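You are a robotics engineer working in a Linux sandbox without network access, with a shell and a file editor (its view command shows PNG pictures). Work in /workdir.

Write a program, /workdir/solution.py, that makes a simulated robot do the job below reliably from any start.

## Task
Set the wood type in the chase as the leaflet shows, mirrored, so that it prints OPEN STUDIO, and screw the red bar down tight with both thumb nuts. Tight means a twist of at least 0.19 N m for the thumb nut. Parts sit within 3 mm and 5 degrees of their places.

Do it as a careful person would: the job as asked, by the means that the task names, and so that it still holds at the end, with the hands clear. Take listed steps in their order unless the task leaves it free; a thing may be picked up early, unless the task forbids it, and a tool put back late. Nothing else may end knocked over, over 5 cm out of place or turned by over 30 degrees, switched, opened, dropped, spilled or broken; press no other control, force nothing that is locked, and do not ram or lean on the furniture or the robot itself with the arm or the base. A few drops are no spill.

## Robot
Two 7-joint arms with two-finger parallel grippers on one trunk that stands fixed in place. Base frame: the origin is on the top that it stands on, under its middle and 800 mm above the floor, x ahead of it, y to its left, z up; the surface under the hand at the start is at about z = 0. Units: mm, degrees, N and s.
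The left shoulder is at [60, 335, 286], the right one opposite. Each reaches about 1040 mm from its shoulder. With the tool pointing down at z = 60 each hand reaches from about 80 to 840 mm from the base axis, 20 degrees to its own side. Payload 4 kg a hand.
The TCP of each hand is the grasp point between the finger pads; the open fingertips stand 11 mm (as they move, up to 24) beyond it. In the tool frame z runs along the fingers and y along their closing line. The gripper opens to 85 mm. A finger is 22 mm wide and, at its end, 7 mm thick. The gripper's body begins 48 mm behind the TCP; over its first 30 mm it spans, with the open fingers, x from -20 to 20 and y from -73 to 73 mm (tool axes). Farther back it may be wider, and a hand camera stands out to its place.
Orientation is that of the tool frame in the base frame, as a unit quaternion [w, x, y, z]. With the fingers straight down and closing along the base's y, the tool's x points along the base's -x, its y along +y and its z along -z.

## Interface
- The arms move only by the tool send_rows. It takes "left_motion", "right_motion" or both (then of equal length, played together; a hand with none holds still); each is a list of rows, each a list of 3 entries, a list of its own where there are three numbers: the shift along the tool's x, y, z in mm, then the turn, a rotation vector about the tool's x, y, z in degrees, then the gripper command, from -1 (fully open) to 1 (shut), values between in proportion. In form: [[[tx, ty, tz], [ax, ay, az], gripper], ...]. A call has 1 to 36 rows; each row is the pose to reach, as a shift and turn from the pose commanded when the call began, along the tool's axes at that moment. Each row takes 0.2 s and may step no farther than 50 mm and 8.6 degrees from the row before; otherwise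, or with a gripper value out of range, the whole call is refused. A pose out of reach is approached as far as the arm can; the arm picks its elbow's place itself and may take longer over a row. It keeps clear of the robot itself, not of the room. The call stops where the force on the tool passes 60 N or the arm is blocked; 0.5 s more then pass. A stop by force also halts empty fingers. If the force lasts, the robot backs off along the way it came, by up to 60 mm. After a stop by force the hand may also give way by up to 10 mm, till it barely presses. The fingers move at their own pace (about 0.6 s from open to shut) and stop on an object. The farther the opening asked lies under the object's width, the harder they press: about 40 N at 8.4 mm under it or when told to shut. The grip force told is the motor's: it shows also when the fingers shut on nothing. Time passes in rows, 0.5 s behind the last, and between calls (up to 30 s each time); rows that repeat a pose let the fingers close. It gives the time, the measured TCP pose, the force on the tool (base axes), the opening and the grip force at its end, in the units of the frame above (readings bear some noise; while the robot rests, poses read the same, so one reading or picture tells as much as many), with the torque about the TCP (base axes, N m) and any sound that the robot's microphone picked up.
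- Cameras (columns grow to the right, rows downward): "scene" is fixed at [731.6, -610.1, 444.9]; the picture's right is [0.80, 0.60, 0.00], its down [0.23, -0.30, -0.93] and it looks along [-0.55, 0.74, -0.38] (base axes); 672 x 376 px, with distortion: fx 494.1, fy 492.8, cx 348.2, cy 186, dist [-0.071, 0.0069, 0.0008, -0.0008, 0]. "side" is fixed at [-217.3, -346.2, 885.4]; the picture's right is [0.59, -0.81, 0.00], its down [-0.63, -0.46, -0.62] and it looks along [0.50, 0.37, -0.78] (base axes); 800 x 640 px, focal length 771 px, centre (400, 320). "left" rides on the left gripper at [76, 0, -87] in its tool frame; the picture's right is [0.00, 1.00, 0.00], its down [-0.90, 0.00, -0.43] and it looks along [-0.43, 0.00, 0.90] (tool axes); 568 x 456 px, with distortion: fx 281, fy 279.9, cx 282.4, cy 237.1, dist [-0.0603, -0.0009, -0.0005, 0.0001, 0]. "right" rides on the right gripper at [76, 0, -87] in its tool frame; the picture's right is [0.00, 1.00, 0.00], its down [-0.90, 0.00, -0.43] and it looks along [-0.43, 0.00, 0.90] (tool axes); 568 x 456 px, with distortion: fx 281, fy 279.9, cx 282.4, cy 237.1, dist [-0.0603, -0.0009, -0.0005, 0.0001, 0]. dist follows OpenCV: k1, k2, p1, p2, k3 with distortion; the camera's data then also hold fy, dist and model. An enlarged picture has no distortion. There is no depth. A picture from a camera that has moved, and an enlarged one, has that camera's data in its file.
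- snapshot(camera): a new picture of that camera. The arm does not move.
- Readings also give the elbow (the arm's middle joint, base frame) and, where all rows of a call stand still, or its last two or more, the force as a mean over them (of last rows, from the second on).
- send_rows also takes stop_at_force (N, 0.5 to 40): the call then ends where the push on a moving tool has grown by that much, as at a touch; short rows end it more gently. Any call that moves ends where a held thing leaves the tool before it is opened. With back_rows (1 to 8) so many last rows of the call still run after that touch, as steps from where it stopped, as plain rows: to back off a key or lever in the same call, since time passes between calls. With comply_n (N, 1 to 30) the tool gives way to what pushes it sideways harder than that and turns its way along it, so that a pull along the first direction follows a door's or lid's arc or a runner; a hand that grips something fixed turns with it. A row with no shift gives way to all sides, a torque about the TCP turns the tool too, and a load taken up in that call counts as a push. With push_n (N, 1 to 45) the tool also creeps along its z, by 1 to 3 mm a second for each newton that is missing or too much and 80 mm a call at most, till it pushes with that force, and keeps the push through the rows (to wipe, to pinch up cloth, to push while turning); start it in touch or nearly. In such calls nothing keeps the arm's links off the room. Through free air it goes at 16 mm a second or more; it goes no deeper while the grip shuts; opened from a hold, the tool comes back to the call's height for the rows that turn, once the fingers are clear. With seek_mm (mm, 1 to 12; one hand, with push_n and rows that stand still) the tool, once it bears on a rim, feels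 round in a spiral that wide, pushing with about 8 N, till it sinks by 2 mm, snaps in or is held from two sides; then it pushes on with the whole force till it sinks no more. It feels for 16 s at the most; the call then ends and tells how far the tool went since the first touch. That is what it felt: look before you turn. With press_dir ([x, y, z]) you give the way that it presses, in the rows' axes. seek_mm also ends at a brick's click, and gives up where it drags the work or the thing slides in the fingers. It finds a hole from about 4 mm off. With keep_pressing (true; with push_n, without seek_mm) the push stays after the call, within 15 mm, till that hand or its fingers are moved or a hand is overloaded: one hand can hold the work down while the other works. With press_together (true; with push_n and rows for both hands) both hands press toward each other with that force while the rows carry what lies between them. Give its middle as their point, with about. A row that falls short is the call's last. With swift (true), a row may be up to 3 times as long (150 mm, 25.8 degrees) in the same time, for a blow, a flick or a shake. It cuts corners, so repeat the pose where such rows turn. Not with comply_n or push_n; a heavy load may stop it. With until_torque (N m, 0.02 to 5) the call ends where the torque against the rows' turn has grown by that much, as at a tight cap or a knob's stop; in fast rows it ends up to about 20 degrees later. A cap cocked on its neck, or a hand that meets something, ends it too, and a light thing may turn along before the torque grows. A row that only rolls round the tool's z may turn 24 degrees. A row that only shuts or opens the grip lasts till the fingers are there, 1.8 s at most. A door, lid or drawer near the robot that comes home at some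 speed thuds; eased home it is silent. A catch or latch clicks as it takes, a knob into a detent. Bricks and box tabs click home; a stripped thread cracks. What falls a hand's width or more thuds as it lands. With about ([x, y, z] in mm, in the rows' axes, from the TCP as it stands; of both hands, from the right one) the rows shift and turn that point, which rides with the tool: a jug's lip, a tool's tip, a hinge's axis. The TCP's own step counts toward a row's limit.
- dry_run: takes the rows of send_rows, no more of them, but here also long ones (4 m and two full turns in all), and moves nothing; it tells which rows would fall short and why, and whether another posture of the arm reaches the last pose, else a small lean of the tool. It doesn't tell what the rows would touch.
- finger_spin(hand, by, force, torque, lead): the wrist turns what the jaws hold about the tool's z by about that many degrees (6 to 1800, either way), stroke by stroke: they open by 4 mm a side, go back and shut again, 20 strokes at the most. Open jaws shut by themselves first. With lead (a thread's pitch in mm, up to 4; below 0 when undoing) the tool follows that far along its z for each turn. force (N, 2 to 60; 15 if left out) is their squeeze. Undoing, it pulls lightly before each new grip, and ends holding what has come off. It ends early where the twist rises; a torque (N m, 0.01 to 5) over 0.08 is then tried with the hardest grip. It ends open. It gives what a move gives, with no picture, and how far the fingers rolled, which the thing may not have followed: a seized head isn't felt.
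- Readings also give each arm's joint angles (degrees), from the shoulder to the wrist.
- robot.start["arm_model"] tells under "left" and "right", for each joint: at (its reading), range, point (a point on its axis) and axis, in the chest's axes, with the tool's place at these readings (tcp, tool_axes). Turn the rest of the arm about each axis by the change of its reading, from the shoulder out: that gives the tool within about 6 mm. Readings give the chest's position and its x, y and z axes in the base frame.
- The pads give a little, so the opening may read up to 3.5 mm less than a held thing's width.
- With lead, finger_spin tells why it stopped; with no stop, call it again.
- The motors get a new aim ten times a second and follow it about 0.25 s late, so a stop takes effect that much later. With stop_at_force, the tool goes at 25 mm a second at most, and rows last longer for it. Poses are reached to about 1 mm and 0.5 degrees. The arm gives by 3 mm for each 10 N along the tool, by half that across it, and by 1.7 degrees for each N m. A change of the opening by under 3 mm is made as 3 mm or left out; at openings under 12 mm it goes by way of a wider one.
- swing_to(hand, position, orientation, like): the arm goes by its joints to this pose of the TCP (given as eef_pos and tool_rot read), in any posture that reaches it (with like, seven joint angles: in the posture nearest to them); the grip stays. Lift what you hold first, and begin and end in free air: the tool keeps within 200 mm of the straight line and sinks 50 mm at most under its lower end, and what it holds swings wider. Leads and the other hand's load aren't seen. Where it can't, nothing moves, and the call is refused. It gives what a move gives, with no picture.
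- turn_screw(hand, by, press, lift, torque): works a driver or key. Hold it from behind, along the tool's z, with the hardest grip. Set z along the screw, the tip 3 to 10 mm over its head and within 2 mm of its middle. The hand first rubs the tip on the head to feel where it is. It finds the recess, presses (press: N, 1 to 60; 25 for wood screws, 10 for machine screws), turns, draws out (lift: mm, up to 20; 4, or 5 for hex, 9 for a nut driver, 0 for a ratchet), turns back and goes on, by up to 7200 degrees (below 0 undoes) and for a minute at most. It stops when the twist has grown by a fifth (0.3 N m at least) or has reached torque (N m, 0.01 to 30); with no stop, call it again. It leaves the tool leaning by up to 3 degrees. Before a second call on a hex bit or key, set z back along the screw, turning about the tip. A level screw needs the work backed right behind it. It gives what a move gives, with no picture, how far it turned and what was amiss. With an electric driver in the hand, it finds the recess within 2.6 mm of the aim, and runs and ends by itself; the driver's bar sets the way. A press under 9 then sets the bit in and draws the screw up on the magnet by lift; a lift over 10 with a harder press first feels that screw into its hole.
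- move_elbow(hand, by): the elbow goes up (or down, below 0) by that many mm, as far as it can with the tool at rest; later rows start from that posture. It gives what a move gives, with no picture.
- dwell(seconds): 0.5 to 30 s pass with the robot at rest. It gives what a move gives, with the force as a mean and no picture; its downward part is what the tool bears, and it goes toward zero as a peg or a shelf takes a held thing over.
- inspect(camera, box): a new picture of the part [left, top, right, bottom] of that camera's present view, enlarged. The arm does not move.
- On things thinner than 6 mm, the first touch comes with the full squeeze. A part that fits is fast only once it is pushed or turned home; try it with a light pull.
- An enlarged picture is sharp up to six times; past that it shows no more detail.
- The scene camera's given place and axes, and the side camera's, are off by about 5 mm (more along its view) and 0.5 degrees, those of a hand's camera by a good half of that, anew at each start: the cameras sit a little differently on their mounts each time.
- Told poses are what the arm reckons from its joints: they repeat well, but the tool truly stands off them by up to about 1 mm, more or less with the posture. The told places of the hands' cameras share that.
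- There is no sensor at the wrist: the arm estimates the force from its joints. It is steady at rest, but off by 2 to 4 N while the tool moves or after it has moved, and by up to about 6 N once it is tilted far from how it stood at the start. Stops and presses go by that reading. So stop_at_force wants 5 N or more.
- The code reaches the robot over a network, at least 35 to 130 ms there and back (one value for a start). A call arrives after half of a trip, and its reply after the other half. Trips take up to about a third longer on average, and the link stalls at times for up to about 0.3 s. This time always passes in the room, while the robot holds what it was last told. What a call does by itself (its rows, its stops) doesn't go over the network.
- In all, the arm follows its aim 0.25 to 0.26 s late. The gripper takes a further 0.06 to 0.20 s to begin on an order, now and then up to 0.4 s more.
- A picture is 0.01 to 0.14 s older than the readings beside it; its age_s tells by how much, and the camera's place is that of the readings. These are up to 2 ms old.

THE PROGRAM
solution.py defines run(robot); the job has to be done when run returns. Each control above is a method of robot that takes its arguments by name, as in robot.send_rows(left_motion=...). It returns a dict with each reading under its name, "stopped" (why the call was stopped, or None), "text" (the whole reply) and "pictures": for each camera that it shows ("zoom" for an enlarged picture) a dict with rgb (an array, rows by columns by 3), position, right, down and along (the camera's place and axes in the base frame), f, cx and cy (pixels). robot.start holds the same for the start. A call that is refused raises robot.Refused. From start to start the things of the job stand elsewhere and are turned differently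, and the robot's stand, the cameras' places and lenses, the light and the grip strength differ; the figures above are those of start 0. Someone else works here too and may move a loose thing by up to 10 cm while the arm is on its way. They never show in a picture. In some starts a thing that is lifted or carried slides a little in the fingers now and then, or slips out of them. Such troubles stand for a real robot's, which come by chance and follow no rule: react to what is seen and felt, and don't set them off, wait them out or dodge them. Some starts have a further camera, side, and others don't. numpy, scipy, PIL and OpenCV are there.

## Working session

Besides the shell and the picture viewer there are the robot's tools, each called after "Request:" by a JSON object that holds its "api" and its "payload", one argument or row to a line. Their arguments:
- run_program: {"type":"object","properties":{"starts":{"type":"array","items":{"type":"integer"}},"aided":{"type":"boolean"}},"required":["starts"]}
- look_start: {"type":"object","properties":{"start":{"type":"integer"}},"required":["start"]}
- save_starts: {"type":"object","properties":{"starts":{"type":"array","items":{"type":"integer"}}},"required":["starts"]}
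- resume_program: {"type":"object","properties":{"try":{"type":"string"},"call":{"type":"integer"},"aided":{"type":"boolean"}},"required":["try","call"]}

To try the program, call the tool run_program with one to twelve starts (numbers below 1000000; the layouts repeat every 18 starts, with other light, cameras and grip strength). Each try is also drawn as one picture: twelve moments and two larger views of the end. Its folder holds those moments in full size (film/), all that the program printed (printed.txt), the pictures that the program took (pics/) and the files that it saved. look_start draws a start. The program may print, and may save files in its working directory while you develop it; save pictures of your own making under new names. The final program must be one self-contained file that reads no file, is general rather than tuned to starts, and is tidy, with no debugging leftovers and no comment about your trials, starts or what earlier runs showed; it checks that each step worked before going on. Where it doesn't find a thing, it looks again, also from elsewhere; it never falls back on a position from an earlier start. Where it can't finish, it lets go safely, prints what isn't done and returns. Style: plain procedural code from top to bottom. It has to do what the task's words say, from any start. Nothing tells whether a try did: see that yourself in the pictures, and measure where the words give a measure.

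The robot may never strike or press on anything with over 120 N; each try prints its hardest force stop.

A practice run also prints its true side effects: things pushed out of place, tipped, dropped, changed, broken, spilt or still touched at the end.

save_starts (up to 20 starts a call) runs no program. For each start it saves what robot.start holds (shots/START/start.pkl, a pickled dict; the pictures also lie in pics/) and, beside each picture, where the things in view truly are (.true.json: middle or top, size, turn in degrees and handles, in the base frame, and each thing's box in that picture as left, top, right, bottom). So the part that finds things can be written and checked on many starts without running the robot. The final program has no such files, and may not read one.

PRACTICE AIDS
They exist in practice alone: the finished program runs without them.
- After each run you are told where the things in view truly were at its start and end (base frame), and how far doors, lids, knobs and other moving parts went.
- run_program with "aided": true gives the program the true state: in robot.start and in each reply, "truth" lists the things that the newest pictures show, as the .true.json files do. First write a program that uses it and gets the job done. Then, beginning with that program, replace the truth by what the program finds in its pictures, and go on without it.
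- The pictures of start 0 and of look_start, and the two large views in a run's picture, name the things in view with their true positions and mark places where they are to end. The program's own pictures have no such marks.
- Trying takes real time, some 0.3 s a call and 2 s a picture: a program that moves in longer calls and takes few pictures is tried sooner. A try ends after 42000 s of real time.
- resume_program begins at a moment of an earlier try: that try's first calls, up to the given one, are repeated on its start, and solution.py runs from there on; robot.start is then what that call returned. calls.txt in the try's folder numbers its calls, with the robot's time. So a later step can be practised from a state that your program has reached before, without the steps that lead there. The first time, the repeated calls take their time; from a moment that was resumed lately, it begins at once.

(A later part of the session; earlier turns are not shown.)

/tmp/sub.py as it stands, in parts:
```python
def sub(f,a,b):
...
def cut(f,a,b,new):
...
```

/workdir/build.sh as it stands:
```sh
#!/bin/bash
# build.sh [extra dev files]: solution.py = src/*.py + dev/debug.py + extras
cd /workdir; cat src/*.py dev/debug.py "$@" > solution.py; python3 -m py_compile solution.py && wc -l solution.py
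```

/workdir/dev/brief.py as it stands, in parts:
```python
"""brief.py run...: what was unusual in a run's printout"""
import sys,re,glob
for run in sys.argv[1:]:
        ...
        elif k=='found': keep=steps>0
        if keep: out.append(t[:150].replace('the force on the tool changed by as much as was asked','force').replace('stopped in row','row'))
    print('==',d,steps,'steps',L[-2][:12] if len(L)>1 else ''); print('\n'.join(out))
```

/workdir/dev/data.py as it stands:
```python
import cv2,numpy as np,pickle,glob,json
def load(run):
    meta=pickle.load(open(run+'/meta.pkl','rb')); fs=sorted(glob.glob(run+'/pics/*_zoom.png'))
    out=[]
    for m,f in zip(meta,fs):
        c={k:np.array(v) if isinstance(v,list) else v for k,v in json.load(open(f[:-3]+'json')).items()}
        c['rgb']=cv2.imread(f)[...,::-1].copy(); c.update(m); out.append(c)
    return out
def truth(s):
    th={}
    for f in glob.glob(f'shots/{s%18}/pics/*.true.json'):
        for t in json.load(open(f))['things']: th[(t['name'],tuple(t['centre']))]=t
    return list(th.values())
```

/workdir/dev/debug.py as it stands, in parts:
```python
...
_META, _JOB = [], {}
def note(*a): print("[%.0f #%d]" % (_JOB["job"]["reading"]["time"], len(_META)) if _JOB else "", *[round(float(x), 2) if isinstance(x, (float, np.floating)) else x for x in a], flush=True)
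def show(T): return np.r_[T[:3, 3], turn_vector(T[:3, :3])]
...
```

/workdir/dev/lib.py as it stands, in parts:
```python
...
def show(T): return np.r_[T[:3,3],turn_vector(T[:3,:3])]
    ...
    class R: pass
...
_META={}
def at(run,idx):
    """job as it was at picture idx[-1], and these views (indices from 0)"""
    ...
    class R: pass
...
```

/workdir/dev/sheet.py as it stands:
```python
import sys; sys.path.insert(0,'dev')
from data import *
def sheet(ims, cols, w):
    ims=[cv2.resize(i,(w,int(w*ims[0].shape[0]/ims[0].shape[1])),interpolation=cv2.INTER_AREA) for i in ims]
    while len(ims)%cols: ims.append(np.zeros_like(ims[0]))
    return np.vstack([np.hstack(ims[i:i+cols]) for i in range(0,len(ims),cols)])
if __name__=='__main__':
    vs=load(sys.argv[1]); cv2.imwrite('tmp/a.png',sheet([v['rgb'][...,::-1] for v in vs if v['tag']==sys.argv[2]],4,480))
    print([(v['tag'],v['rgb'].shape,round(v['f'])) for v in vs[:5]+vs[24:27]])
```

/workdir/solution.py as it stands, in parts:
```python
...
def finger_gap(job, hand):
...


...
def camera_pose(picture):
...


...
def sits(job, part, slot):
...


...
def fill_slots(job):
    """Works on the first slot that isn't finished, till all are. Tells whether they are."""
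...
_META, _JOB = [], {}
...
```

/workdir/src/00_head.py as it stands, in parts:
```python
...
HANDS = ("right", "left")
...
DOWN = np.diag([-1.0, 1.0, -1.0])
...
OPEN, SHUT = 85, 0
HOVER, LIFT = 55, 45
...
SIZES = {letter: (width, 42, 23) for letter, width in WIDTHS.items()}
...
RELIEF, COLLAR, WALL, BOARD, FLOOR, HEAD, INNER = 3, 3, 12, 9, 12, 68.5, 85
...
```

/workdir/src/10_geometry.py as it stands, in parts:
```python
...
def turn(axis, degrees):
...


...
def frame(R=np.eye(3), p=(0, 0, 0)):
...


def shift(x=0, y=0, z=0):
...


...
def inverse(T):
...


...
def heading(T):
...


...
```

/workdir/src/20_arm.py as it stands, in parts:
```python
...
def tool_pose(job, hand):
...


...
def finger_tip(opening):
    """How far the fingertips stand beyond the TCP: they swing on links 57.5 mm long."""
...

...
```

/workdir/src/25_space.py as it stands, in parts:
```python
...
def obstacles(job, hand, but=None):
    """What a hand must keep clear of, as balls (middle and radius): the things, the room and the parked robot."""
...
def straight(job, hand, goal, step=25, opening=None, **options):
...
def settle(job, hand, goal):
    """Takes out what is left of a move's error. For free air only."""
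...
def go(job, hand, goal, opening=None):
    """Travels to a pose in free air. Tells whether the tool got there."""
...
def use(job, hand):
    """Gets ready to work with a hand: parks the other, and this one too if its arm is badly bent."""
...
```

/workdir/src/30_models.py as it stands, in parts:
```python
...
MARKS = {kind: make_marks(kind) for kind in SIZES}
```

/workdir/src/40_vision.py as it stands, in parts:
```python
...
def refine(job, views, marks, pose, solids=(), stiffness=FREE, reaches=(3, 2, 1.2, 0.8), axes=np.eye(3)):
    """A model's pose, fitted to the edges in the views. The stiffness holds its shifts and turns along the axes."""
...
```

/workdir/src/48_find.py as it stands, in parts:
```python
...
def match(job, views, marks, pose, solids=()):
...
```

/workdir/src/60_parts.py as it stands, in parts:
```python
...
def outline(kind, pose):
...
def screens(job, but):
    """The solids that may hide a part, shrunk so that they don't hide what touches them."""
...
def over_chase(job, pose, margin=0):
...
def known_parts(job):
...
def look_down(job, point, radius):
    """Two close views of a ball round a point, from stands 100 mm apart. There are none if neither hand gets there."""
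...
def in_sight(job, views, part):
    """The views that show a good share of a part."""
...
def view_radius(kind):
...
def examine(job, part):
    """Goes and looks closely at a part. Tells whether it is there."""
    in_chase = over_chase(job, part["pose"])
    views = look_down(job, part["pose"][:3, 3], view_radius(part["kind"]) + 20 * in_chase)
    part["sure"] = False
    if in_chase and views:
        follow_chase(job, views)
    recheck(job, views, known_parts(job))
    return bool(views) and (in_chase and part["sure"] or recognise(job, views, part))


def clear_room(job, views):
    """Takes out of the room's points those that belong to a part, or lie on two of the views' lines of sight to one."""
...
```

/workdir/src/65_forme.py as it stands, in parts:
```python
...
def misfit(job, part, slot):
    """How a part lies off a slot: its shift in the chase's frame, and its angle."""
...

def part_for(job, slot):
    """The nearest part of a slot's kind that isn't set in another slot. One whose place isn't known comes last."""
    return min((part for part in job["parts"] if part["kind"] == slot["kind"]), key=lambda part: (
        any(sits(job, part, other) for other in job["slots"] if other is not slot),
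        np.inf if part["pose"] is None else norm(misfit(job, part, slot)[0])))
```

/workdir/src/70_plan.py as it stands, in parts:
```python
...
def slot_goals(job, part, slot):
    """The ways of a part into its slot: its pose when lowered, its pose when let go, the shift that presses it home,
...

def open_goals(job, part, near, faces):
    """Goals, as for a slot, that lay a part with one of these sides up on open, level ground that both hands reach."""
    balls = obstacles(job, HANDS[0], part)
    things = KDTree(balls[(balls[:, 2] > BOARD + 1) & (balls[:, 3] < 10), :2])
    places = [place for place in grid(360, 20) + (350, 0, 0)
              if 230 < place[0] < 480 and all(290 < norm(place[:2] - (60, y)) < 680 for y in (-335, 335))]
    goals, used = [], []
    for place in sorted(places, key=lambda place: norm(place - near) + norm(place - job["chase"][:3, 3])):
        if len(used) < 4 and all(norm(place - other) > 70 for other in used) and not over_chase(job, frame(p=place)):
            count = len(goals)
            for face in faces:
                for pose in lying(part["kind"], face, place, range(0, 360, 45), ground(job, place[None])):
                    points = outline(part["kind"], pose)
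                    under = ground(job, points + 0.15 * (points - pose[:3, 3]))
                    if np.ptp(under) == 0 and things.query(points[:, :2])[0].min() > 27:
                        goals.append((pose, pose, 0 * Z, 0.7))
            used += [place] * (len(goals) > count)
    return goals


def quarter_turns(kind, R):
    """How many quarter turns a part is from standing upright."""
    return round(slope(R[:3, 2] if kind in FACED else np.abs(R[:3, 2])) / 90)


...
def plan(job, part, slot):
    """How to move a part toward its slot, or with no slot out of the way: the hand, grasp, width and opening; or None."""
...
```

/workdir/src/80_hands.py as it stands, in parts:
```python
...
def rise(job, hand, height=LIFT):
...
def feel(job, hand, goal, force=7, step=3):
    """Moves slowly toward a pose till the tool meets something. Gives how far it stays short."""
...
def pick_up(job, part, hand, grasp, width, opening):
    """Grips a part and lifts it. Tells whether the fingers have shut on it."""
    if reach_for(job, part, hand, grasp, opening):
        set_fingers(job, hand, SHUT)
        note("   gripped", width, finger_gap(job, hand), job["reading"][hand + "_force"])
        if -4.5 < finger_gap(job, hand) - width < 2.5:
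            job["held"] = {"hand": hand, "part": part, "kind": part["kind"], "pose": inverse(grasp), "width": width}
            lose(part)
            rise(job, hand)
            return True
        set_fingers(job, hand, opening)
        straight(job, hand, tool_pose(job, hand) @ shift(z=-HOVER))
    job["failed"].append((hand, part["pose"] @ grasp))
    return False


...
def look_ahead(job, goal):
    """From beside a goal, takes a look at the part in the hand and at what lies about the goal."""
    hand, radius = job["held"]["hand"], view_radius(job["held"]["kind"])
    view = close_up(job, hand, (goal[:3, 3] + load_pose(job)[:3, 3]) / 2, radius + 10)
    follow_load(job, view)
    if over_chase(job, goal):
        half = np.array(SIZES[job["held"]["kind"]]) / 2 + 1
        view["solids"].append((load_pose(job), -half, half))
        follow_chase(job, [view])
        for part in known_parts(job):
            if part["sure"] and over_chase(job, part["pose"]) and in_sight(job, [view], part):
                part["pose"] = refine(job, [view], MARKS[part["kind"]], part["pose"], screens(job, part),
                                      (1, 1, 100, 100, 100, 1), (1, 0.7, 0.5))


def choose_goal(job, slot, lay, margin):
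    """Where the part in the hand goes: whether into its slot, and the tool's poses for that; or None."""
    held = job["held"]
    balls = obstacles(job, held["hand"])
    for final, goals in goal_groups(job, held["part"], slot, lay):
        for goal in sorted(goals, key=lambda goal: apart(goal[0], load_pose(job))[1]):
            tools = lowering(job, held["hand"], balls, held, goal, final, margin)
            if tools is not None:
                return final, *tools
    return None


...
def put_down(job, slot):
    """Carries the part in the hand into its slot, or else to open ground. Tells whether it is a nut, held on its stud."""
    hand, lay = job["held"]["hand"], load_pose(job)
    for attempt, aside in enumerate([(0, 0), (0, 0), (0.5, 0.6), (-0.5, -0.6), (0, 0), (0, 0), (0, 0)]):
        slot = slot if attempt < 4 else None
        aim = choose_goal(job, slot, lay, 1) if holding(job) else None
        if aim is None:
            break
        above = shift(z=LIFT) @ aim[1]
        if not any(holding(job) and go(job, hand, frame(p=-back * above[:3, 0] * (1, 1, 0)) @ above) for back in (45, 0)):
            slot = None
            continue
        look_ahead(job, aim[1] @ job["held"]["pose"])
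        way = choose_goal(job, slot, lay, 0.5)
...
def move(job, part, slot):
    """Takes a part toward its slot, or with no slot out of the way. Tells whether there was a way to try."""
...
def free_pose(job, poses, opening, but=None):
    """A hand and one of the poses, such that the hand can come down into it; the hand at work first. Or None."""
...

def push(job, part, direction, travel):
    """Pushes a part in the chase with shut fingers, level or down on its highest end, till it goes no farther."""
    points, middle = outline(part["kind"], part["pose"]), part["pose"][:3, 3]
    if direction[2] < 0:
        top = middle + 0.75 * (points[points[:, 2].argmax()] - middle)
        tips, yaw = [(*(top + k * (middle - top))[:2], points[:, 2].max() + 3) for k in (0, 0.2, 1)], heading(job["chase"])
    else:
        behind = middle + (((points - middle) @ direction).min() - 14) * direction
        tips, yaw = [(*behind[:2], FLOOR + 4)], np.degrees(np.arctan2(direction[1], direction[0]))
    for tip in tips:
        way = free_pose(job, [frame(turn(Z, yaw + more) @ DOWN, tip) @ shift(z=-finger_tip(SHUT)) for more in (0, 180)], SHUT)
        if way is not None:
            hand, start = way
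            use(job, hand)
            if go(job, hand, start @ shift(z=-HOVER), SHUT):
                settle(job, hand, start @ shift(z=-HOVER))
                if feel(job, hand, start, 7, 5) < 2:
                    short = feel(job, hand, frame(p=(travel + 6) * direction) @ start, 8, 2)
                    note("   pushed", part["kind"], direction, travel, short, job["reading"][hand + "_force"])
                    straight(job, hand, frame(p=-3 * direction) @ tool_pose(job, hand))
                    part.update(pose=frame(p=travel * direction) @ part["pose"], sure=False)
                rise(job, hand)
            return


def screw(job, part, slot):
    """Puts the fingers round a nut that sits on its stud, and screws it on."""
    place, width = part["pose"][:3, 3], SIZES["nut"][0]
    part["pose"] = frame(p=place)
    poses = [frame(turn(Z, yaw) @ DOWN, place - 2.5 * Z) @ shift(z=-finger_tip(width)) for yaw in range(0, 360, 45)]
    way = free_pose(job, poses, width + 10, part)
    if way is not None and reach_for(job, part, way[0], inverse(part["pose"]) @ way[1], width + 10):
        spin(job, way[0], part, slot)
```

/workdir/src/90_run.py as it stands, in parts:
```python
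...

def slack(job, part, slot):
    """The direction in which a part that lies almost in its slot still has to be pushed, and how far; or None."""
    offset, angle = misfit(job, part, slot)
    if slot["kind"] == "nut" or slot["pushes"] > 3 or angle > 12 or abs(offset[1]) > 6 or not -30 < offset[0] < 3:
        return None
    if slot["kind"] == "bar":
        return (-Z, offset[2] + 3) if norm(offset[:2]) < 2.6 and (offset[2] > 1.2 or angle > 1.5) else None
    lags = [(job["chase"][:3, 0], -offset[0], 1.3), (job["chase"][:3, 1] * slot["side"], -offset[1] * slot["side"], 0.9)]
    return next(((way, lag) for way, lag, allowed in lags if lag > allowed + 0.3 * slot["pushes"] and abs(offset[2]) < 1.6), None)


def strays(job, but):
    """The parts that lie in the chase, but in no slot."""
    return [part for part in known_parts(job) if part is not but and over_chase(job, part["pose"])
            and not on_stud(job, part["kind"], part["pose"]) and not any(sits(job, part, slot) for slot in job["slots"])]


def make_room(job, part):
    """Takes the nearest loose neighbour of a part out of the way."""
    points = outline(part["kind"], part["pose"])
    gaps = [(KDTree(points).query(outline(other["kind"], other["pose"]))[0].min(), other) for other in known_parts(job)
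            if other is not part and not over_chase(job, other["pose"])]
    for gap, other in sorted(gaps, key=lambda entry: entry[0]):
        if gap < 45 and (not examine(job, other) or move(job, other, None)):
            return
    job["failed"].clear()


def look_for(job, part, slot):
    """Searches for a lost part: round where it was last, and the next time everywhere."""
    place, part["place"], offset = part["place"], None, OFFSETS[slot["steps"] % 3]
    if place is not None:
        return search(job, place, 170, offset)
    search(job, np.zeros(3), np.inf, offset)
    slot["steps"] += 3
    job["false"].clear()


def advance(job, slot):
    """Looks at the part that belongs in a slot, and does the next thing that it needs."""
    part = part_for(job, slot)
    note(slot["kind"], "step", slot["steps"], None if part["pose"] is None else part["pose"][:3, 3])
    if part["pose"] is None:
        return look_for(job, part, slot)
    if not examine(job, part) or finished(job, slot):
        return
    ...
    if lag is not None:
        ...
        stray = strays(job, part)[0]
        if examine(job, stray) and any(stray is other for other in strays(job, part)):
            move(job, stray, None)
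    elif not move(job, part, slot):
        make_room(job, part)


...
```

View /workdir/tmp/a.png

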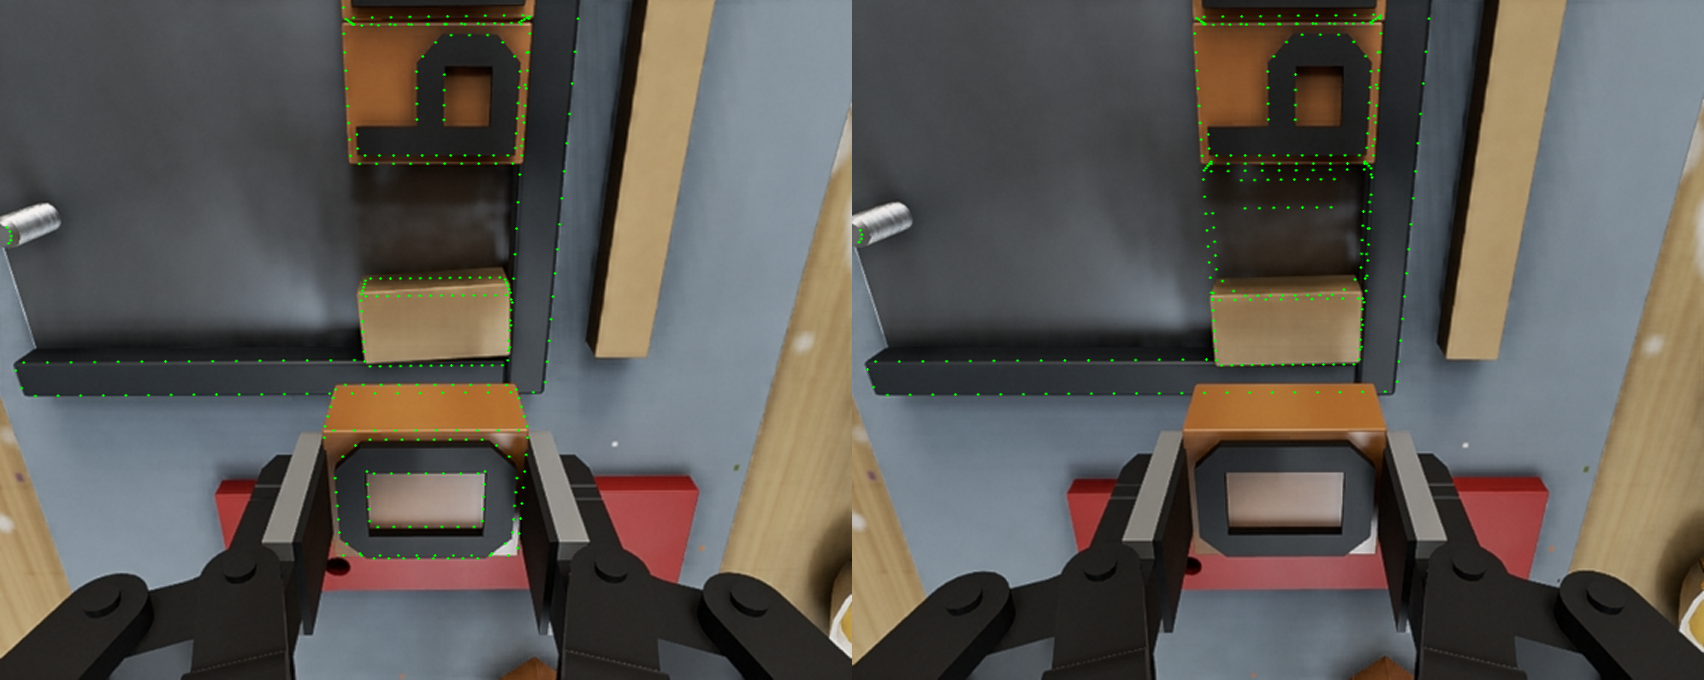

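```bash
cd /workdir
python3 - <<'EOF'
exec(open('dev/sub.py').read())
# neighbours in flight
cut('src/80_hands.py','''        for part in known_parts(job):
            if part["sure"] and over_chase''','def choose_goal','''        for part in known_parts(job):
            if over_chase(job, part["pose"]) and in_sight(job, [view], part):
                marks, others = MARKS[part["kind"]], screens(job, part)
                fits = [refine(job, [view], marks, part["pose"], others, (0.5, 0.5, 100, 100, 100, 0.5), reaches)
                        for reaches in ((1, 0.7, 0.5), (4, 2.5, 1.5, 1, 0.7, 0.5))]
                scores = [match(job, [view], marks, pose, others) - doubt for pose, doubt in zip(fits, (0, 0.05))]
                if scores[1] > scores[0]: note("   neighbour", part["kind"], np.array(scores), show(inverse(part["pose"]) @ fits[1]))
                if max(scores) > 0.6:
                    part["pose"] = fits[np.argmax(scores)]


''')
sub('src/80_hands.py','''    rise(job, hand)
    straight(job, hand, shift(z=LIFT) @ before)
''','''    rise(job, hand)
    go(job, hand, shift(z=LIFT) @ before)
''')
cut('src/80_hands.py','def push(job','def screw(','''def stroke(job, part, tips, yaw, legs):
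    """Brings shut fingers down to just above the first of the tips that they can reach, and goes on from there by
    each leg (a shift and the force that ends it). Tells whether they got there.
    """
    for tip in tips:
        way = free_pose(job, [frame(turn(Z, yaw + more) @ DOWN, tip) @ shift(z=-finger_tip(SHUT)) for more in (0, 180)], SHUT, part)
        if way is not None:
            hand, start = way[0], shift(z=4) @ way[1]
            use(job, hand)
            if not go(job, hand, shift(z=HOVER) @ start, SHUT):
                return False
            settle(job, hand, shift(z=HOVER) @ start)
            arrived = feel(job, hand, start, 7, 5) < 1.5
            if arrived:
                settle(job, hand, start)
                for leg, force in legs:
                    short = feel(job, hand, frame(p=leg) @ tool_pose(job, hand), force, 1)
                    note("   stroke", part["kind"], leg, short, job["reading"][hand + "_force"])
            rise(job, hand)
            part["sure"] = False
            return arrived
    return False


def top_of(part, place):
    """The point on top of a part at which a fingertip comes down over a place."""
    points = outline(part["kind"], part["pose"])
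    distances = norm(points[:, :2] - place[:2], axis=1)
    return (*place[:2], points[distances < distances.min() + 11, 2].max())


def push(job, part, direction, travel):
    """Pushes a part in the chase home with shut fingers: from behind, or down on its highest end."""
    points, middle = outline(part["kind"], part["pose"]), part["pose"][:3, 3]
    if direction[2] < 0:
        tips = [top_of(part, middle + k * (points[points[:, 2].argmax()] - middle)) for k in (0.75, 0.6, 0)]
        pushed = stroke(job, part, tips, heading(job["chase"]), [((travel + 7) * direction, 8)])
    else:
        lead = np.min(np.abs(direction @ part["pose"][:3, :3]) @ SIZES[part["kind"]]) / 2
        gap = -((points - middle) @ direction).min() - lead + 3
        tip = (middle - (lead + gap + 11) * direction) * (1, 1, 0) + (FLOOR + 4) * Z
        legs = [(-4 * Z, 7), ((gap + travel + 1) * direction, 6), (-4 * direction, 10)]
        pushed = stroke(job, part, [tip], np.degrees(np.arctan2(direction[1], direction[0])), legs)
    part["pose"] = frame(p=pushed * travel * direction) @ part["pose"]


def drag(job, part):
    """Draws a part a little toward the most open side, with shut fingers pressing on its top."""
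    things = KDTree(standing_things(job, part, 1)[:, :2])
    points, middle = outline(part["kind"], part["pose"]), part["pose"][:3, 3]
    yaw = max(range(0, 360, 15), key=lambda yaw: sum(
        things.query((points + way * turn(Z, yaw) @ X)[:, :2])[0].min() for way in (10, 20, 30)))
    direction = turn(Z, yaw) @ X
    tips = [top_of(part, middle + ahead * direction) for ahead in (0, 3, 6, 9)]
    if stroke(job, part, tips, yaw + 90, [(-9 * Z, 6), (30 * direction, 15)]):
        part["pose"] = frame(p=30 * direction) @ part["pose"]


''')
sub('src/80_hands.py','lead = np.min(np.abs(direction @ part["pose"][:3, :3]) @ SIZES[part["kind"]]) / 2','lead = SIZES[part["kind"]][np.abs(direction @ part["pose"][:3, :3]).argmax()] / 2')
sub('src/70_plan.py','''def open_goals(job, part, near, faces):''','''def standing_things(job, but, height):
    """The obstacles above a height, without the robot's."""
    balls = obstacles(job, HANDS[0], but)
    return balls[(balls[:, 2] > height) & (balls[:, 3] < 10)]


def open_goals(job, part, near, faces):''')
sub('src/70_plan.py','''    balls = obstacles(job, HANDS[0], part)
    things = KDTree(balls[(balls[:, 2] > BOARD + 1) & (balls[:, 3] < 10), :2])
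''','''    things = KDTree(standing_things(job, part, BOARD + 1)[:, :2])
''')
sub('src/70_plan.py','''    """How many quarter turns a part is from standing upright."""
''','''    """How many quarter turns a part is from upright. The jaws can only roll the strip by way of standing it on end."""
    if kind == "strip":
        return (1, 2, 0)[np.abs(R[2, :3]).argmax()]
''')
cut('src/90_run.py','def slack(','def strays(','''def slack(job, part, slot):
    """The direction in which a part that lies almost in its slot still has to be pushed, and how far; or None."""
    offset, angle = misfit(job, part, slot)
    if slot["kind"] == "nut" or slot["pushes"] > 3 or angle > 12 or abs(offset[1]) > 6 or not -30 < offset[0] < 3:
        return None
    if slot["kind"] == "bar":
        return (-Z, offset[2]) if norm(offset[:2]) < 2.6 and (offset[2] > 1.2 or angle > 1.5) else None
    now, home = (outline(slot["kind"], pose) for pose in (inverse(job["chase"]) @ part["pose"], slot["pose"]))
    for way, allowed in ((X, 1.5), (slot["side"] * Y, 1.1)):
        if (home @ way).min() - (now @ way).min() > allowed + 0.3 * slot["pushes"] and abs(offset[2]) < 1.6:
            return job["chase"][:3, :3] @ way, max(-offset @ way, 0) + 0.4 * slot["pushes"]
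    return None


''')
cut('src/90_run.py','def make_room(','def look_for(','''def make_room(job, part, slot):
    """Takes away a loose neighbour that keeps the fingers from a part, or else drags the part itself into the open."""
    points = KDTree(outline(part["kind"], part["pose"]))
    gaps = [np.inf if other is part or other["pose"] is None or over_chase(job, other["pose"])
            else points.query(outline(other["kind"], other["pose"]))[0].min() for other in job["parts"]]
    if plan({**job, "parts": [other for other, gap in zip(job["parts"], gaps) if gap > 45]}, part, slot) is not None:
        for k in np.argsort(gaps):
            if gaps[k] <= 45 and (not examine(job, job["parts"][k]) or move(job, job["parts"][k], None)):
                return
    drag(job, part)
    job["failed"].clear()


''')
sub('src/90_run.py','''        if examine(job, stray) and any(stray is other for other in strays(job, part)):
            move(job, stray, None)
    elif not move(job, part, slot):
        make_room(job, part)''','''        if examine(job, stray) and any(stray is other for other in strays(job, part)) and not move(job, stray, None):
            make_room(job, stray, None)
    elif not slot_goals(job, part, slot) and not over_chase(job, part["pose"]):
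        reopen(job)
    elif not move(job, part, slot):
        make_room(job, part, slot)''')
sub('src/65_forme.py','''def part_for(''','''def reopen(job):
    """Has all that is set looked at and packed again, when something is in the way of the next part."""
    for slot in job["slots"]:
        slot.update(done=False, pushes=0)


def part_for(''')
sub('src/80_hands.py','''        slot = slot if attempt < 4 else None
''','''        if attempt == 4 and slot is not None:
            slot = None
            reopen(job)
''')
sub('src/60_parts.py','''    views = look_down(job, part["pose"][:3, 3], view_radius(part["kind"]) + 20 * in_chase)''','''    height = max(outline(part["kind"], part["pose"])[:, 2].max() - 25, part["pose"][2, 3])
    views = look_down(job, np.r_[part["pose"][:2, 3], height], view_radius(part["kind"]) + 20 * in_chase)''')
sub('dev/debug.py','''def note(*a): print(''','''_LOG = open("log.txt", "w")
def note(*a): print(''')
sub('dev/debug.py','for x in a], flush=True)','for x in a], flush=True, file=_LOG)')
EOF
cat > dev/state.py <<'EOF'
def state(n):
    """job of layout n with all parts known"""
    import os
    d=pickle.load(open(f'/workdir/tmp/st{n}.pkl','rb')); job,views=at(d['run'],d['idx']); job['chase']=d['chase']; job['room']=d['pts']
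    meta=_META[d['run']][0]
    if os.path.exists(f'/workdir/tmp/inv{n}.pkl') and '018' not in d['run']: job['parts']=pickle.load(open(f'/workdir/tmp/inv{n}.pkl','rb'))
    else: job['parts']=next(m['parts'] for m in meta if all(p['pose'] is not None for p in m['parts']))
    clear_room(job,views); return job
EOF
cat > dev/t_plan.py <<'EOF'
exec(open('/workdir/dev/lib.py').read()); exec(open('/workdir/dev/state.py').read())
LOG=[]
def note(*a): LOG.append(a)
for n in map(int,sys.argv[1:]):
    job=state(n); out=[]; t0=time.time()
    for slot in job['slots']:
        part=part_for(job,slot); LOG.clear(); txt=part['kind'][:3]; t=time.time(); w=plan(job,part,slot)
        if w is None: out.append(txt+' NOPLAN %s'%part['pose'][:3,3])
        else:
            l=[l for l in LOG if 'plan' in l[0]][-1]
            if l[2]!='final' or l[3]>1.5 or time.time()-t>5: out.append(txt+' %s %s c%.1f %ds'%(w[0][0],l[2],l[3],time.time()-t))
        part['pose']=job['chase']@slot['pose']; part['sure']=True
    print(n,'%ds'%(time.time()-t0),'|'.join(out))
EOF
dev/par.sh dev/t_plan.py
```

```text
0 21s O r staged c3.5 5s|O l staged c2.4 3s|I l staged c1.9 3s
1 22s nut l staged c0.0 12s
2 14s 
3 29s E l staged c3.5 4s|nut l staged c0.0 15s
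4 25s spa l staged c2.4 4s|T r staged c0.0 8s
5 14s spa r final c1.9 0s|str r final c2.6 1s|D l final c3.1 1s
6 14s 
7 20s nut r staged c2.6 8s
8 24s T l staged c3.5 4s|U r final c1.9 0s|nut r staged c4.4 8s
9 24s spa l final c1.9 0s|nut r staged c1.2 12s
10 33s str r staged c2.4 6s|nut r staged c6.0 14s
11 11s D l final c1.9 1s
12 12s 
13 14s P r final c1.9 2s
14 19s T r staged c0.0 6s
15 29s O l staged c2.4 4s|I l final c1.9 1s|bar l staged c0.0 1s|nut l staged c0.0 14s
16 17s spa l staged c2.4 3s|U r final c1.9 3s
17 31s O l staged c3.5 3s|D l final c1.9 0s|nut r staged c4.7 19s
```

```bash
cd /workdir && cat > dev/mkresume.py <<'EOF'
"""mkresume.py run idx [python to edit job]: builds solution.py that goes on from the state at picture idx"""
exec(open('/workdir/dev/lib.py').read())
import base64,zlib,os
run,idx=sys.argv[1],int(sys.argv[2]); job,_=at(run,[idx]); st=job['robot'].start
m=_META[run][0][0]; p={k:np.array(v) if isinstance(v,list) else v for k,v in json.load(open(_META[run][1][0][:-3]+'json')).items()}
own=pickle.load(open('/workdir/shots/%s/start.pkl'%run.split('start')[1],'rb'))
start={'arm_model':own['arm_model'],'pictures':{h:{k:v for k,v in own['pictures'][h].items() if k!='rgb'} for h in HANDS}}
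j0=dict(reading=own); lenses={h:inverse(tool_pose(j0,h))@camera_pose(own['pictures'][h]) for h in HANDS}
for slot in job['slots']: slot['done']=slot['kind']!='nut' and any(sits(job,p,slot) for p in job['parts'])
S={k:job[k] for k in('slots','parts','chase','room','mounts')}; S.update(lenses=lenses,start=start)
open('tmp/res_state.py','w').write('''
import base64 as _b, zlib as _z
_S = _pickle.loads(_z.decompress(_b.b64decode(%r)))
class _Proxy:
    def __init__(self, robot): self._r, self.start = robot, _S["start"]
    def __getattr__(self, name): return getattr(self._r, name)
def run(robot):
    job = {**_S, "robot": _Proxy(robot), "reading": robot.dwell(seconds=0.5), "held": None, "false": [], "failed": []}
    job["opening"] = {h: min(finger_gap(job, h), 85) for h in HANDS}
    _JOB["job"] = job
%s
    note("result", fill_slots(job))
'''%(base64.b64encode(zlib.compress(pickle.dumps(S))),'\n'.join('    '+l for l in (sys.argv[3] if len(sys.argv)>3 else '').splitlines())))
os.system('./build.sh tmp/res_state.py')
EOF
awk '$2>518 && $2<527' runs/018_start34/calls.txt; ls shots
```

```text
363 518.2 s send_rows
364 519.6 s send_rows
365 520.8 s send_rows
366 522.0 s send_rows
367 523.3 s send_rows
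0
1
10
11
12
13
14
15
16
17
2
3
4
5
6
7
8
9
```

Request:
{"api": "save_starts", "payload": {
  "starts": [34]
}}

```text
shots/34: start.pkl, pics/000_scene.true.json, pics/000_right.true.json, pics/000_left.true.json, pics/000_side.true.json
```

```bash
cd /workdir && python3 dev/mkresume.py runs/018_start34 110 'job["slots"] = job["slots"][:9]' && sed -i 's#d+./printed.txt.#(d+"/log.txt" if os.path.exists(d+"/log.txt") else d+"/printed.txt")#; s/^import sys,re,glob/import sys,re,glob,os/; s/.pushed.,/"stroke","neighbour",/' dev/brief.py
```

```text
1758 solution.py
```

Request:
{"api": "resume_program", "payload": {
  "try": "018_start34",
  "call": 367
}}

```text
start 34: the program ran to its end; ended at 963 s after 317 calls; force stops 0; side effects: none; picture: runs/020_start34/film.png
truly, at the start (base frame, mm): blank spacer middle [265.0, -284.0, 17.0], turned -60.0 degrees; letter o block middle [197.0, 210.0, 21.0], turned -90.0 degrees; letter p block middle [281.0, -146.0, 21.0], turned -90.0 degrees; letter e block middle [165.0, 156.0, 21.0], turned 117.0 degrees; letter n block middle [365.0, -210.0, 21.0], turned -90.0 degrees; blank spacer middle [193.0, -317.0, 15.0], turned -8.0 degrees; letter s block middle [239.0, -388.0, 12.0], turned -125.0 degrees; letter t block middle [281.0, 210.0, 21.0], turned -90.0 degrees; letter u block middle [398.0, -148.0, 21.0], turned -114.0 degrees; letter d block middle [46.0, -161.0, 12.0], turned 49.0 degrees; letter i block middle [281.0, 146.0, 21.0], turned -90.0 degrees; letter o block middle [247.0, 286.0, 21.0], turned 121.0 degrees; spacing strip middle [385.0, 0.0, 17.0], turned -90.0 degrees; red foot bar middle [367.0, 212.0, 14.0], turned -90.0 degrees; thumb nut middle [408.0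, 367.0, 7.0], turned -175.0 degrees; thumb nut middle [379.0, -305.0, 16.0], turned 60.0 degrees
truly, at the end (base frame, mm): blank spacer middle [302.0, -74.0, 20.0], turned -90.0 degrees; letter o block middle [302.0, -46.0, 24.0], turned -90.0 degrees; letter p block middle [302.0, -13.0, 24.0], turned -90.0 degrees; letter e block middle [302.0, 16.0, 24.0], turned -90.0 degrees; letter n block middle [302.0, 46.0, 24.0], turned -90.0 degrees; blank spacer middle [302.0, 74.0, 20.0], turned 90.0 degrees; letter s block middle [247.0, -70.0, 24.0], turned -90.0 degrees; letter t block middle [247.0, -42.0, 24.0], turned -90.0 degrees; letter u block middle [398.0, -148.0, 21.0], turned -114.0 degrees; letter d block middle [46.0, -161.0, 12.0], turned 49.0 degrees; letter i block middle [281.0, 146.0, 21.0], turned -90.0 degrees; letter o block middle [247.0, 286.0, 21.0], turned 121.0 degrees; spacing strip middle [275.0, 0.0, 20.0], turned 90.0 degrees; red foot bar middle [367.0, 212.0, 14.0], turned -90.0 degrees; thumb nut middle [408.0, 367.0, 7.0], turned -175.0 degrees; thumb nut middle [379.0, -305.0, 16.0], turned 60.0 degrees
```

```bash
cd /workdir; sed -E 's/ +/ /g; s/the force on the tool changed by as much as/force/' runs/020_start34/log.txt | grep -v -E " chase" | cut -c1-140 | head -70
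```

```text
[524 #0] strip step 1 None
[568 #48] recheck S 0.84 True [-0.22 1.16 -1.81 -0.37 -0.39 0.92]
[568 #48] found strip 0.77 [360.14 -2.17 20.5 ] 0
[568 #48] strip step 5 [359.89 -2.07 17. ]
[580 #50] recheck strip 0.72 True [-0.65 -0.34 0.93 -2.34 -0.75 0.23]
[580 #50] recognise strip as strip 0.86 0.68 [ -6.06 1.03 -1.1 -0.02 129.17 125.36] 92
[580 #50] plan strip staged 1.38 4
[586 #51] reach strip right 0.96 [-0.16 -5.6 ] 24.0
[598 #51] send right stopped in row 2 (right hand): the held thing left the tool; the commanded [] F [-0.1, 0.1, 1.2] off 0.2 0.2
[598 #51] gripped 16.0 0.0 [-0.1, 0.1, 1.2]
[601 #51] strip step 6 [360.09 -0.78 15.9 ]
[604 #53] recheck strip 0.03 False [-0.01 -0.27 -0.38 -0.1 0.82 -0.28]
[604 #53] recognise strip as strip 0.45 0.02 [ -5.63 6.12 -28.09 -92.16 -5.9 -9.37] 5
[604 #53] strip step 7 None
[638 #85] recheck nut 0.64 False [-0.1 0.02 0.18 -0.72 0.97 0.01]
[638 #85] recheck nut 0.66 False [ 0.11 0.11 0.66 -0.07 -0.27 -0.08]
[638 #85] found strip 0.9 [392.3 -0.92 14.83] 90
[638 #85] strip step 8 [392.3 -0.92 14.83]
[665 #87] recognise strip as strip 0.88 0.88 [-0.04 0.02 0.02 -0.42 0.01 0.02] 89
[665 #87] plan strip staged 4.19 6
[676 #88] reach strip right 0.96 [-0.31 -0.31] 24.0
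[688 #88] gripped 16.0 16.1 [-0.9, -1.0, 0.6]
[699 #89] load [0.82 0.69] [-0.24 0.18 -0. -0. -0.01 -0.36]
[709 #89] landing strip [-0.25 0.21 -0.23] [1.1, 0.4, 1.0]
[712 #89] strip step 9 [429.78 40.21 84.52]
[719 #91] recognise strip as strip 0.74 0.74 [0. 0. 0. 0. 0. 0.] 90
[719 #91] plan strip staged 4.2 1
[742 #92] reach strip left 0.79 [2.35 4.02] 29.0
[754 #92] gripped 13.0 12.9 [1.2, 1.5, -1.1]
[761 #93] load [0.87 0.82] [ 0.04 -0.03 -0. -0. 0. 0.57]
[771 #93] landing strip [-0.07 -0.39 -0.21] [1.6, -0.7, -0.6]
[774 #93] strip step 10 [369.93 -0.3 17.39]
[776 #93] no route left [370. 19.5 80.7 94.72 -93.67 48.64] [365.45 73.89 112.39 166.73 -67.82 0. ] [ 1.9 47.9 -11.4 131.3 80.5 -46.2 -0.6]
[776 #93] no route left [370. 19.5 80.7 94.72 -93.67 48.64] [295.64 2.29 112.39 166.73 -67.82 0. ] [ 1.9 47.9 -11.4 131.3 80.5 -46.2 -0.6]
[776 #93] no route left [370. 19.5 80.7 94.72 -93.67 48.64] [ 372.64 73.98 112.39 69.81 -165.91 -0. ] [ 1.9 47.9 -11.4 131.3 80.5 -46.2 -0.6
[776 #93] no route left [370. 19.5 80.7 94.72 -93.67 48.64] [ 444.13 4.06 112.39 69.81 -165.91 -0. ] [ 1.9 47.9 -11.4 131.3 80.5 -46.2 -0.6]
[776 #93] no route left [370. 19.5 80.7 94.72 -93.67 48.64] [314.38 49.08 112.39 180. 1. 0. ] [ 1.9 47.9 -11.4 131.3 80.5 -46.2 -0.6]
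[776 #93] no route left [370. 19.5 80.7 94.72 -93.67 48.64] [315.49 -50.91 112.39 180. 1. 0. ] [ 1.9 47.9 -11.4 131.3 80.5 -46.2 -0.6]
[776 #93] no route left [370. 19.5 80.7 94.72 -93.67 48.64] [ 424.37 50.31 112.39 1. -180. -0. ] [ 1.9 47.9 -11.4 131.3 80.5 -46.2 -0.6]
[776 #93] no route left [370. 19.5 80.7 94.72 -93.67 48.64] [ 425.48 -49.69 112.39 1. -180. -0. ] [ 1.9 47.9 -11.4 131.3 80.5 -46.2 -0.6]
[776 #93] no route left [370. 19.5 80.7 94.72 -93.67 48.64] [295.73 -4.67 112.39 165.91 69.81 0. ] [ 1.9 47.9 -11.4 131.3 80.5 -46.2 -0.6]
[776 #93] no route left [370. 19.5 80.7 94.72 -93.67 48.64] [367.22 -74.59 112.39 165.91 69.81 0. ] [ 1.9 47.9 -11.4 131.3 80.5 -46.2 -0.6]
[776 #93] no route left [370. 19.5 80.7 94.72 -93.67 48.64] [420.54 -54.74 112.39 126.57 127.99 0. ] [ 1.9 47.9 -11.4 131.3 80.5 -46.2 -0.6]
[776 #93] no route left [370. 19.5 80.7 94.72 -93.67 48.64] [320.55 -55.86 112.39 126.57 127.99 0. ] [ 1.9 47.9 -11.4 131.3 80.5 -46.2 -0.6]
[776 #93] no route left [370. 19.5 80.7 94.72 -93.67 48.64] [ 420. 570. 300. 127.28 -127.28 -0. ] [ 1.9 47.9 -11.4 131.3 80.5 -46.2 -0.6]
[801 #95] recognise strip as strip 0.92 0.92 [ 0.29 0.01 0.41 0. 0. -180. ] 0
[801 #95] plan strip final 0.0 4
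[804 #96] reach strip right 0.97 [-0.06 0.55] 29.0
[816 #96] gripped 13.0 12.9 [-0.3, 0.2, 1.8]
[819 #97] load [0.93 0.85] [ 0.44 0.24 0.03 0. -0.01 0.14]
[829 #97] landing strip [-0.08 0.09 0.18] [-1.1, 0.2, 3.1]
[833 #97] strip step 11 [255.97 -0.06 20.34]
[836 #99] misfit [-19.13 -0.68 0. ] 0.2
[853 #99] stroke strip [-0. -0. -4.] 0.37 [0.9, -0.2, 2.5]
[858 #99] stroke strip [23.43 0.03 0. ] 1.43 [-3.4, 0.9, 2.2]
[860 #99] stroke strip [-4. -0. -0.] 1.71 [0.9, -0.2, 1.1]
[861 #99] strip step 12 [275.79 -0.74 20. ]
[866 #101] recheck strip 0.95 True [-0.08 0.36 0.39 4.52 0.4 -0.06]
[866 #101] misfit [ 0.77 -0.4 -0. ] 0.01
[866 #101] S step 1 [ 239.48 -388.71 11.5 ]
[871 #103] recheck S 0.88 True [-0.01 -0.57 0.22 -0.28 0.29 -2.22]
[871 #103] recognise S as S 0.89 0.89 [-0.02 -0.04 0.16 -0. 0. 0.03] 0
[871 #103] plan S final 1.2 3
[879 #104] reach S right 0.9 [-0.03 -0.47] 45.0
[891 #104] gripped 29.0 29.2 [-0.8, -1.2, 2.5]
[897 #105] load [0.53 0.64] [-1.09 0.77 2.94 0.01 3.86 -0.2 ]
[908 #105] landing S [-0.25 0.02 0.07] [-0.6, -0.1, 4.0]
[912 #105] S step 2 [248.89 -71.05 23.51]
[915 #107] misfit [-0.71 -0. 0. ] 0.18
[915 #107] T step 1 [281.64 209.86 20.5 ]
```

View /workdir/runs/020_start34/film.png

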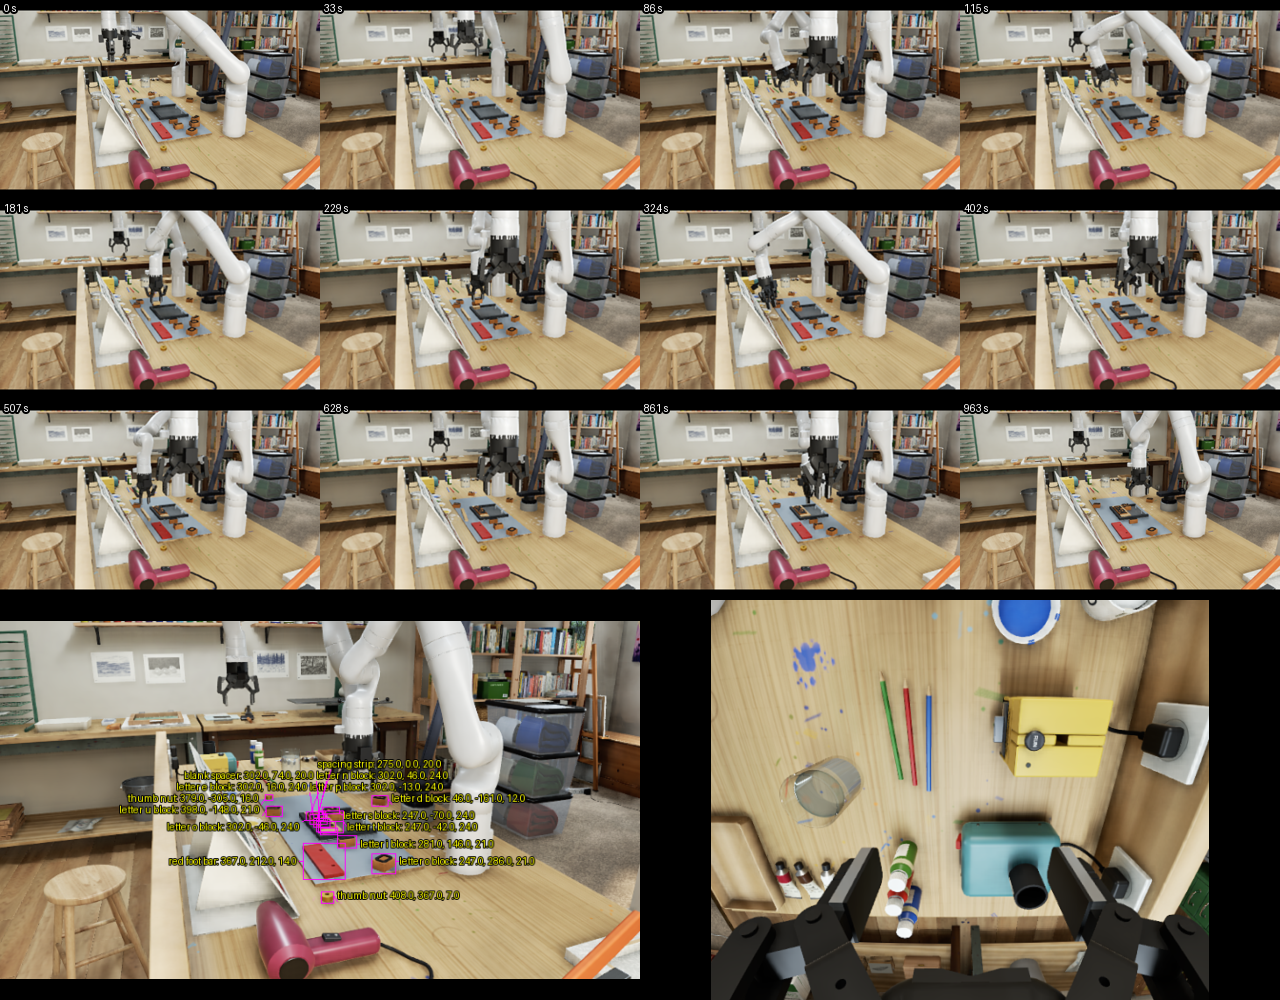

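```bash
cd /workdir && python3 dev/mkresume.py runs/018_start34 144 'for kind in ("strip", "I", "nut", "U"):
    part = [p for p in job["parts"] if p["kind"] == kind][-1]
    examine(job, part); before = part["pose"]; drag(job, part); note("want", (part["pose"] - before)[:3, 3]); ok = examine(job, part)
    note("got", ok, ok and (part["pose"] - before)[:3, 3])
return'
```

```text
1762 solution.py
```

Request:
{"api": "resume_program", "payload": {
  "try": "018_start34",
  "call": 367
}}

```text
start 34: the program ran to its end; ended at 658 s after 84 calls; force stops 0; side effects: none; picture: runs/021_start34/film.png
truly, at the start (base frame, mm): blank spacer middle [265.0, -284.0, 17.0], turned -60.0 degrees; letter o block middle [197.0, 210.0, 21.0], turned -90.0 degrees; letter p block middle [281.0, -146.0, 21.0], turned -90.0 degrees; letter e block middle [165.0, 156.0, 21.0], turned 117.0 degrees; letter n block middle [365.0, -210.0, 21.0], turned -90.0 degrees; blank spacer middle [193.0, -317.0, 15.0], turned -8.0 degrees; letter s block middle [239.0, -388.0, 12.0], turned -125.0 degrees; letter t block middle [281.0, 210.0, 21.0], turned -90.0 degrees; letter u block middle [398.0, -148.0, 21.0], turned -114.0 degrees; letter d block middle [46.0, -161.0, 12.0], turned 49.0 degrees; letter i block middle [281.0, 146.0, 21.0], turned -90.0 degrees; letter o block middle [247.0, 286.0, 21.0], turned 121.0 degrees; spacing strip middle [385.0, 0.0, 17.0], turned -90.0 degrees; red foot bar middle [367.0, 212.0, 14.0], turned -90.0 degrees; thumb nut middle [408.0, 367.0, 7.0], turned -175.0 degrees; thumb nut middle [379.0, -305.0, 16.0], turned 60.0 degrees
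truly, at the end (base frame, mm): blank spacer middle [302.0, -74.0, 20.0], turned -90.0 degrees; letter o block middle [302.0, -46.0, 24.0], turned -90.0 degrees; letter p block middle [302.0, -13.0, 24.0], turned -91.0 degrees; letter e block middle [302.0, 16.0, 24.0], turned -90.0 degrees; letter n block middle [302.0, 46.0, 24.0], turned -90.0 degrees; blank spacer middle [302.0, 74.0, 20.0], turned 90.0 degrees; letter s block middle [239.0, -388.0, 12.0], turned -125.0 degrees; letter t block middle [281.0, 210.0, 21.0], turned -90.0 degrees; letter u block middle [396.0, -148.0, 21.0], turned -114.0 degrees; letter d block middle [46.0, -161.0, 12.0], turned 49.0 degrees; letter i block middle [279.0, 146.0, 21.0], turned -90.0 degrees; letter o block middle [247.0, 286.0, 21.0], turned 121.0 degrees; spacing strip middle [359.0, -1.0, 15.0], turned -91.0 degrees; red foot bar middle [367.0, 212.0, 14.0], turned -90.0 degrees; thumb nut middle [408.0, 367.0, 7.0], turned -175.0 degrees; thumb nut middle [379.0, -305.0, 16.0], turned 60.0 degrees
```

```bash
cd /workdir; sed -E 's/ +/ /g; s/the force on the tool changed by as much as/force/' runs/021_start34/log.txt | grep -v -E " chase" | cut -c1-140 | head -50
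```

```text
[528 #2] recognise strip as strip 0.87 0.87 [0. 0. 0. 0. 0. 0.] 88
[543 #2] send right stopped in row 9 (right hand): force [] F [-0.1, 0.0, 3.0] off 4.1 0.0
[543 #2] stroke strip [-0. -0. -9.] 4.08 [-0.1, 0.0, 3.0]
[550 #2] stroke strip [21.21 21.21 0. ] 1.22 [-1.8, -0.2, 1.4]
[552 #2] want [21.21 21.21 0. ]
[555 #4] recheck strip 0.1 False [-0.33 0.29 0.55 -0.11 -0.04 -0.15]
[555 #4] recognise strip as strip 0.93 0.09 [21.4 0.12 20.32 1.62 0.01 0.24] 90
[555 #4] got True [0.59 0.12 0.6 ]
[566 #6] recognise I as I 0.87 0.87 [ 0.18 0.18 1.7 -0. 0. -179.89] 0
[581 #6] send left stopped in row 8 (left hand): force w [] F [1.3, 0.5, 0.5] off 5.3 0.0
[581 #6] stroke I [-0. -0. -9.] 5.32 [1.3, 0.5, 0.5]
[588 #6] stroke I [-30. 0. 0.] 0.32 [0.0, 0.9, -0.3]
[589 #6] want [-30. 0. 0.]
[593 #8] recheck T 0.89 True [-0.05 0.81 1.86 -0.1 -0.05 -0.3 ]
[593 #8] recheck I 0.23 False [ 0.62 -0.75 -1.08 0.22 -0.17 0.04]
[593 #8] recognise I as I 0.56 0.2 [ -2.76 -18.19 13.15 0.74 82.77 -138.08] 61
[593 #8] got False False
[597 #10] recognise nut as nut 0.74 0.73 [ 0.07 0.28 1.04 0. 0. -7.81] 0
[610 #10] send left stopped in row 8 (left hand): force w [] F [0.6, 1.4, -0.6] off 4.6 0.0
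[610 #10] stroke nut [-0. -0. -9.] 4.62 [0.6, 1.4, -0.6]
[617 #10] stroke nut [-7.76 28.98 0. ] 0.3 [0.1, 0.7, 0.4]
[619 #10] want [-7.76 28.98 0. ]
[622 #12] recheck nut 0.03 False [-0.19 0.04 0.46 -0.04 -0.04 -0.02]
[622 #12] recognise nut as nut 0.45 0.03 [16.75 10.79 8.01 33.06 58.02 15.64] 67
[622 #12] got False False
[631 #14] recognise U as U 0.91 0.9 [-0.11 0.17 0.8 -0. 0. -0.13] 0
[646 #14] send right stopped in row 8 (right hand): force [] F [-0.6, 0.0, 2.7] off 5.0 0.0
[646 #14] stroke U [-0. -0. -9.] 5.02 [-0.6, 0.0, 2.7]
[653 #14] stroke U [-30. 0. 0.] 0.8 [0.7, 1.0, 1.8]
[655 #14] want [-30. 0. 0.]
[658 #16] recheck U 0.14 False [ 0.06 -0.1 -0.51 -0.05 0.43 0.22]
[658 #16] recognise U as I 0.45 0.15 [ -6.26 10.85 0.95 -0. -0. -89.24] 0
[658 #16] got False False
```

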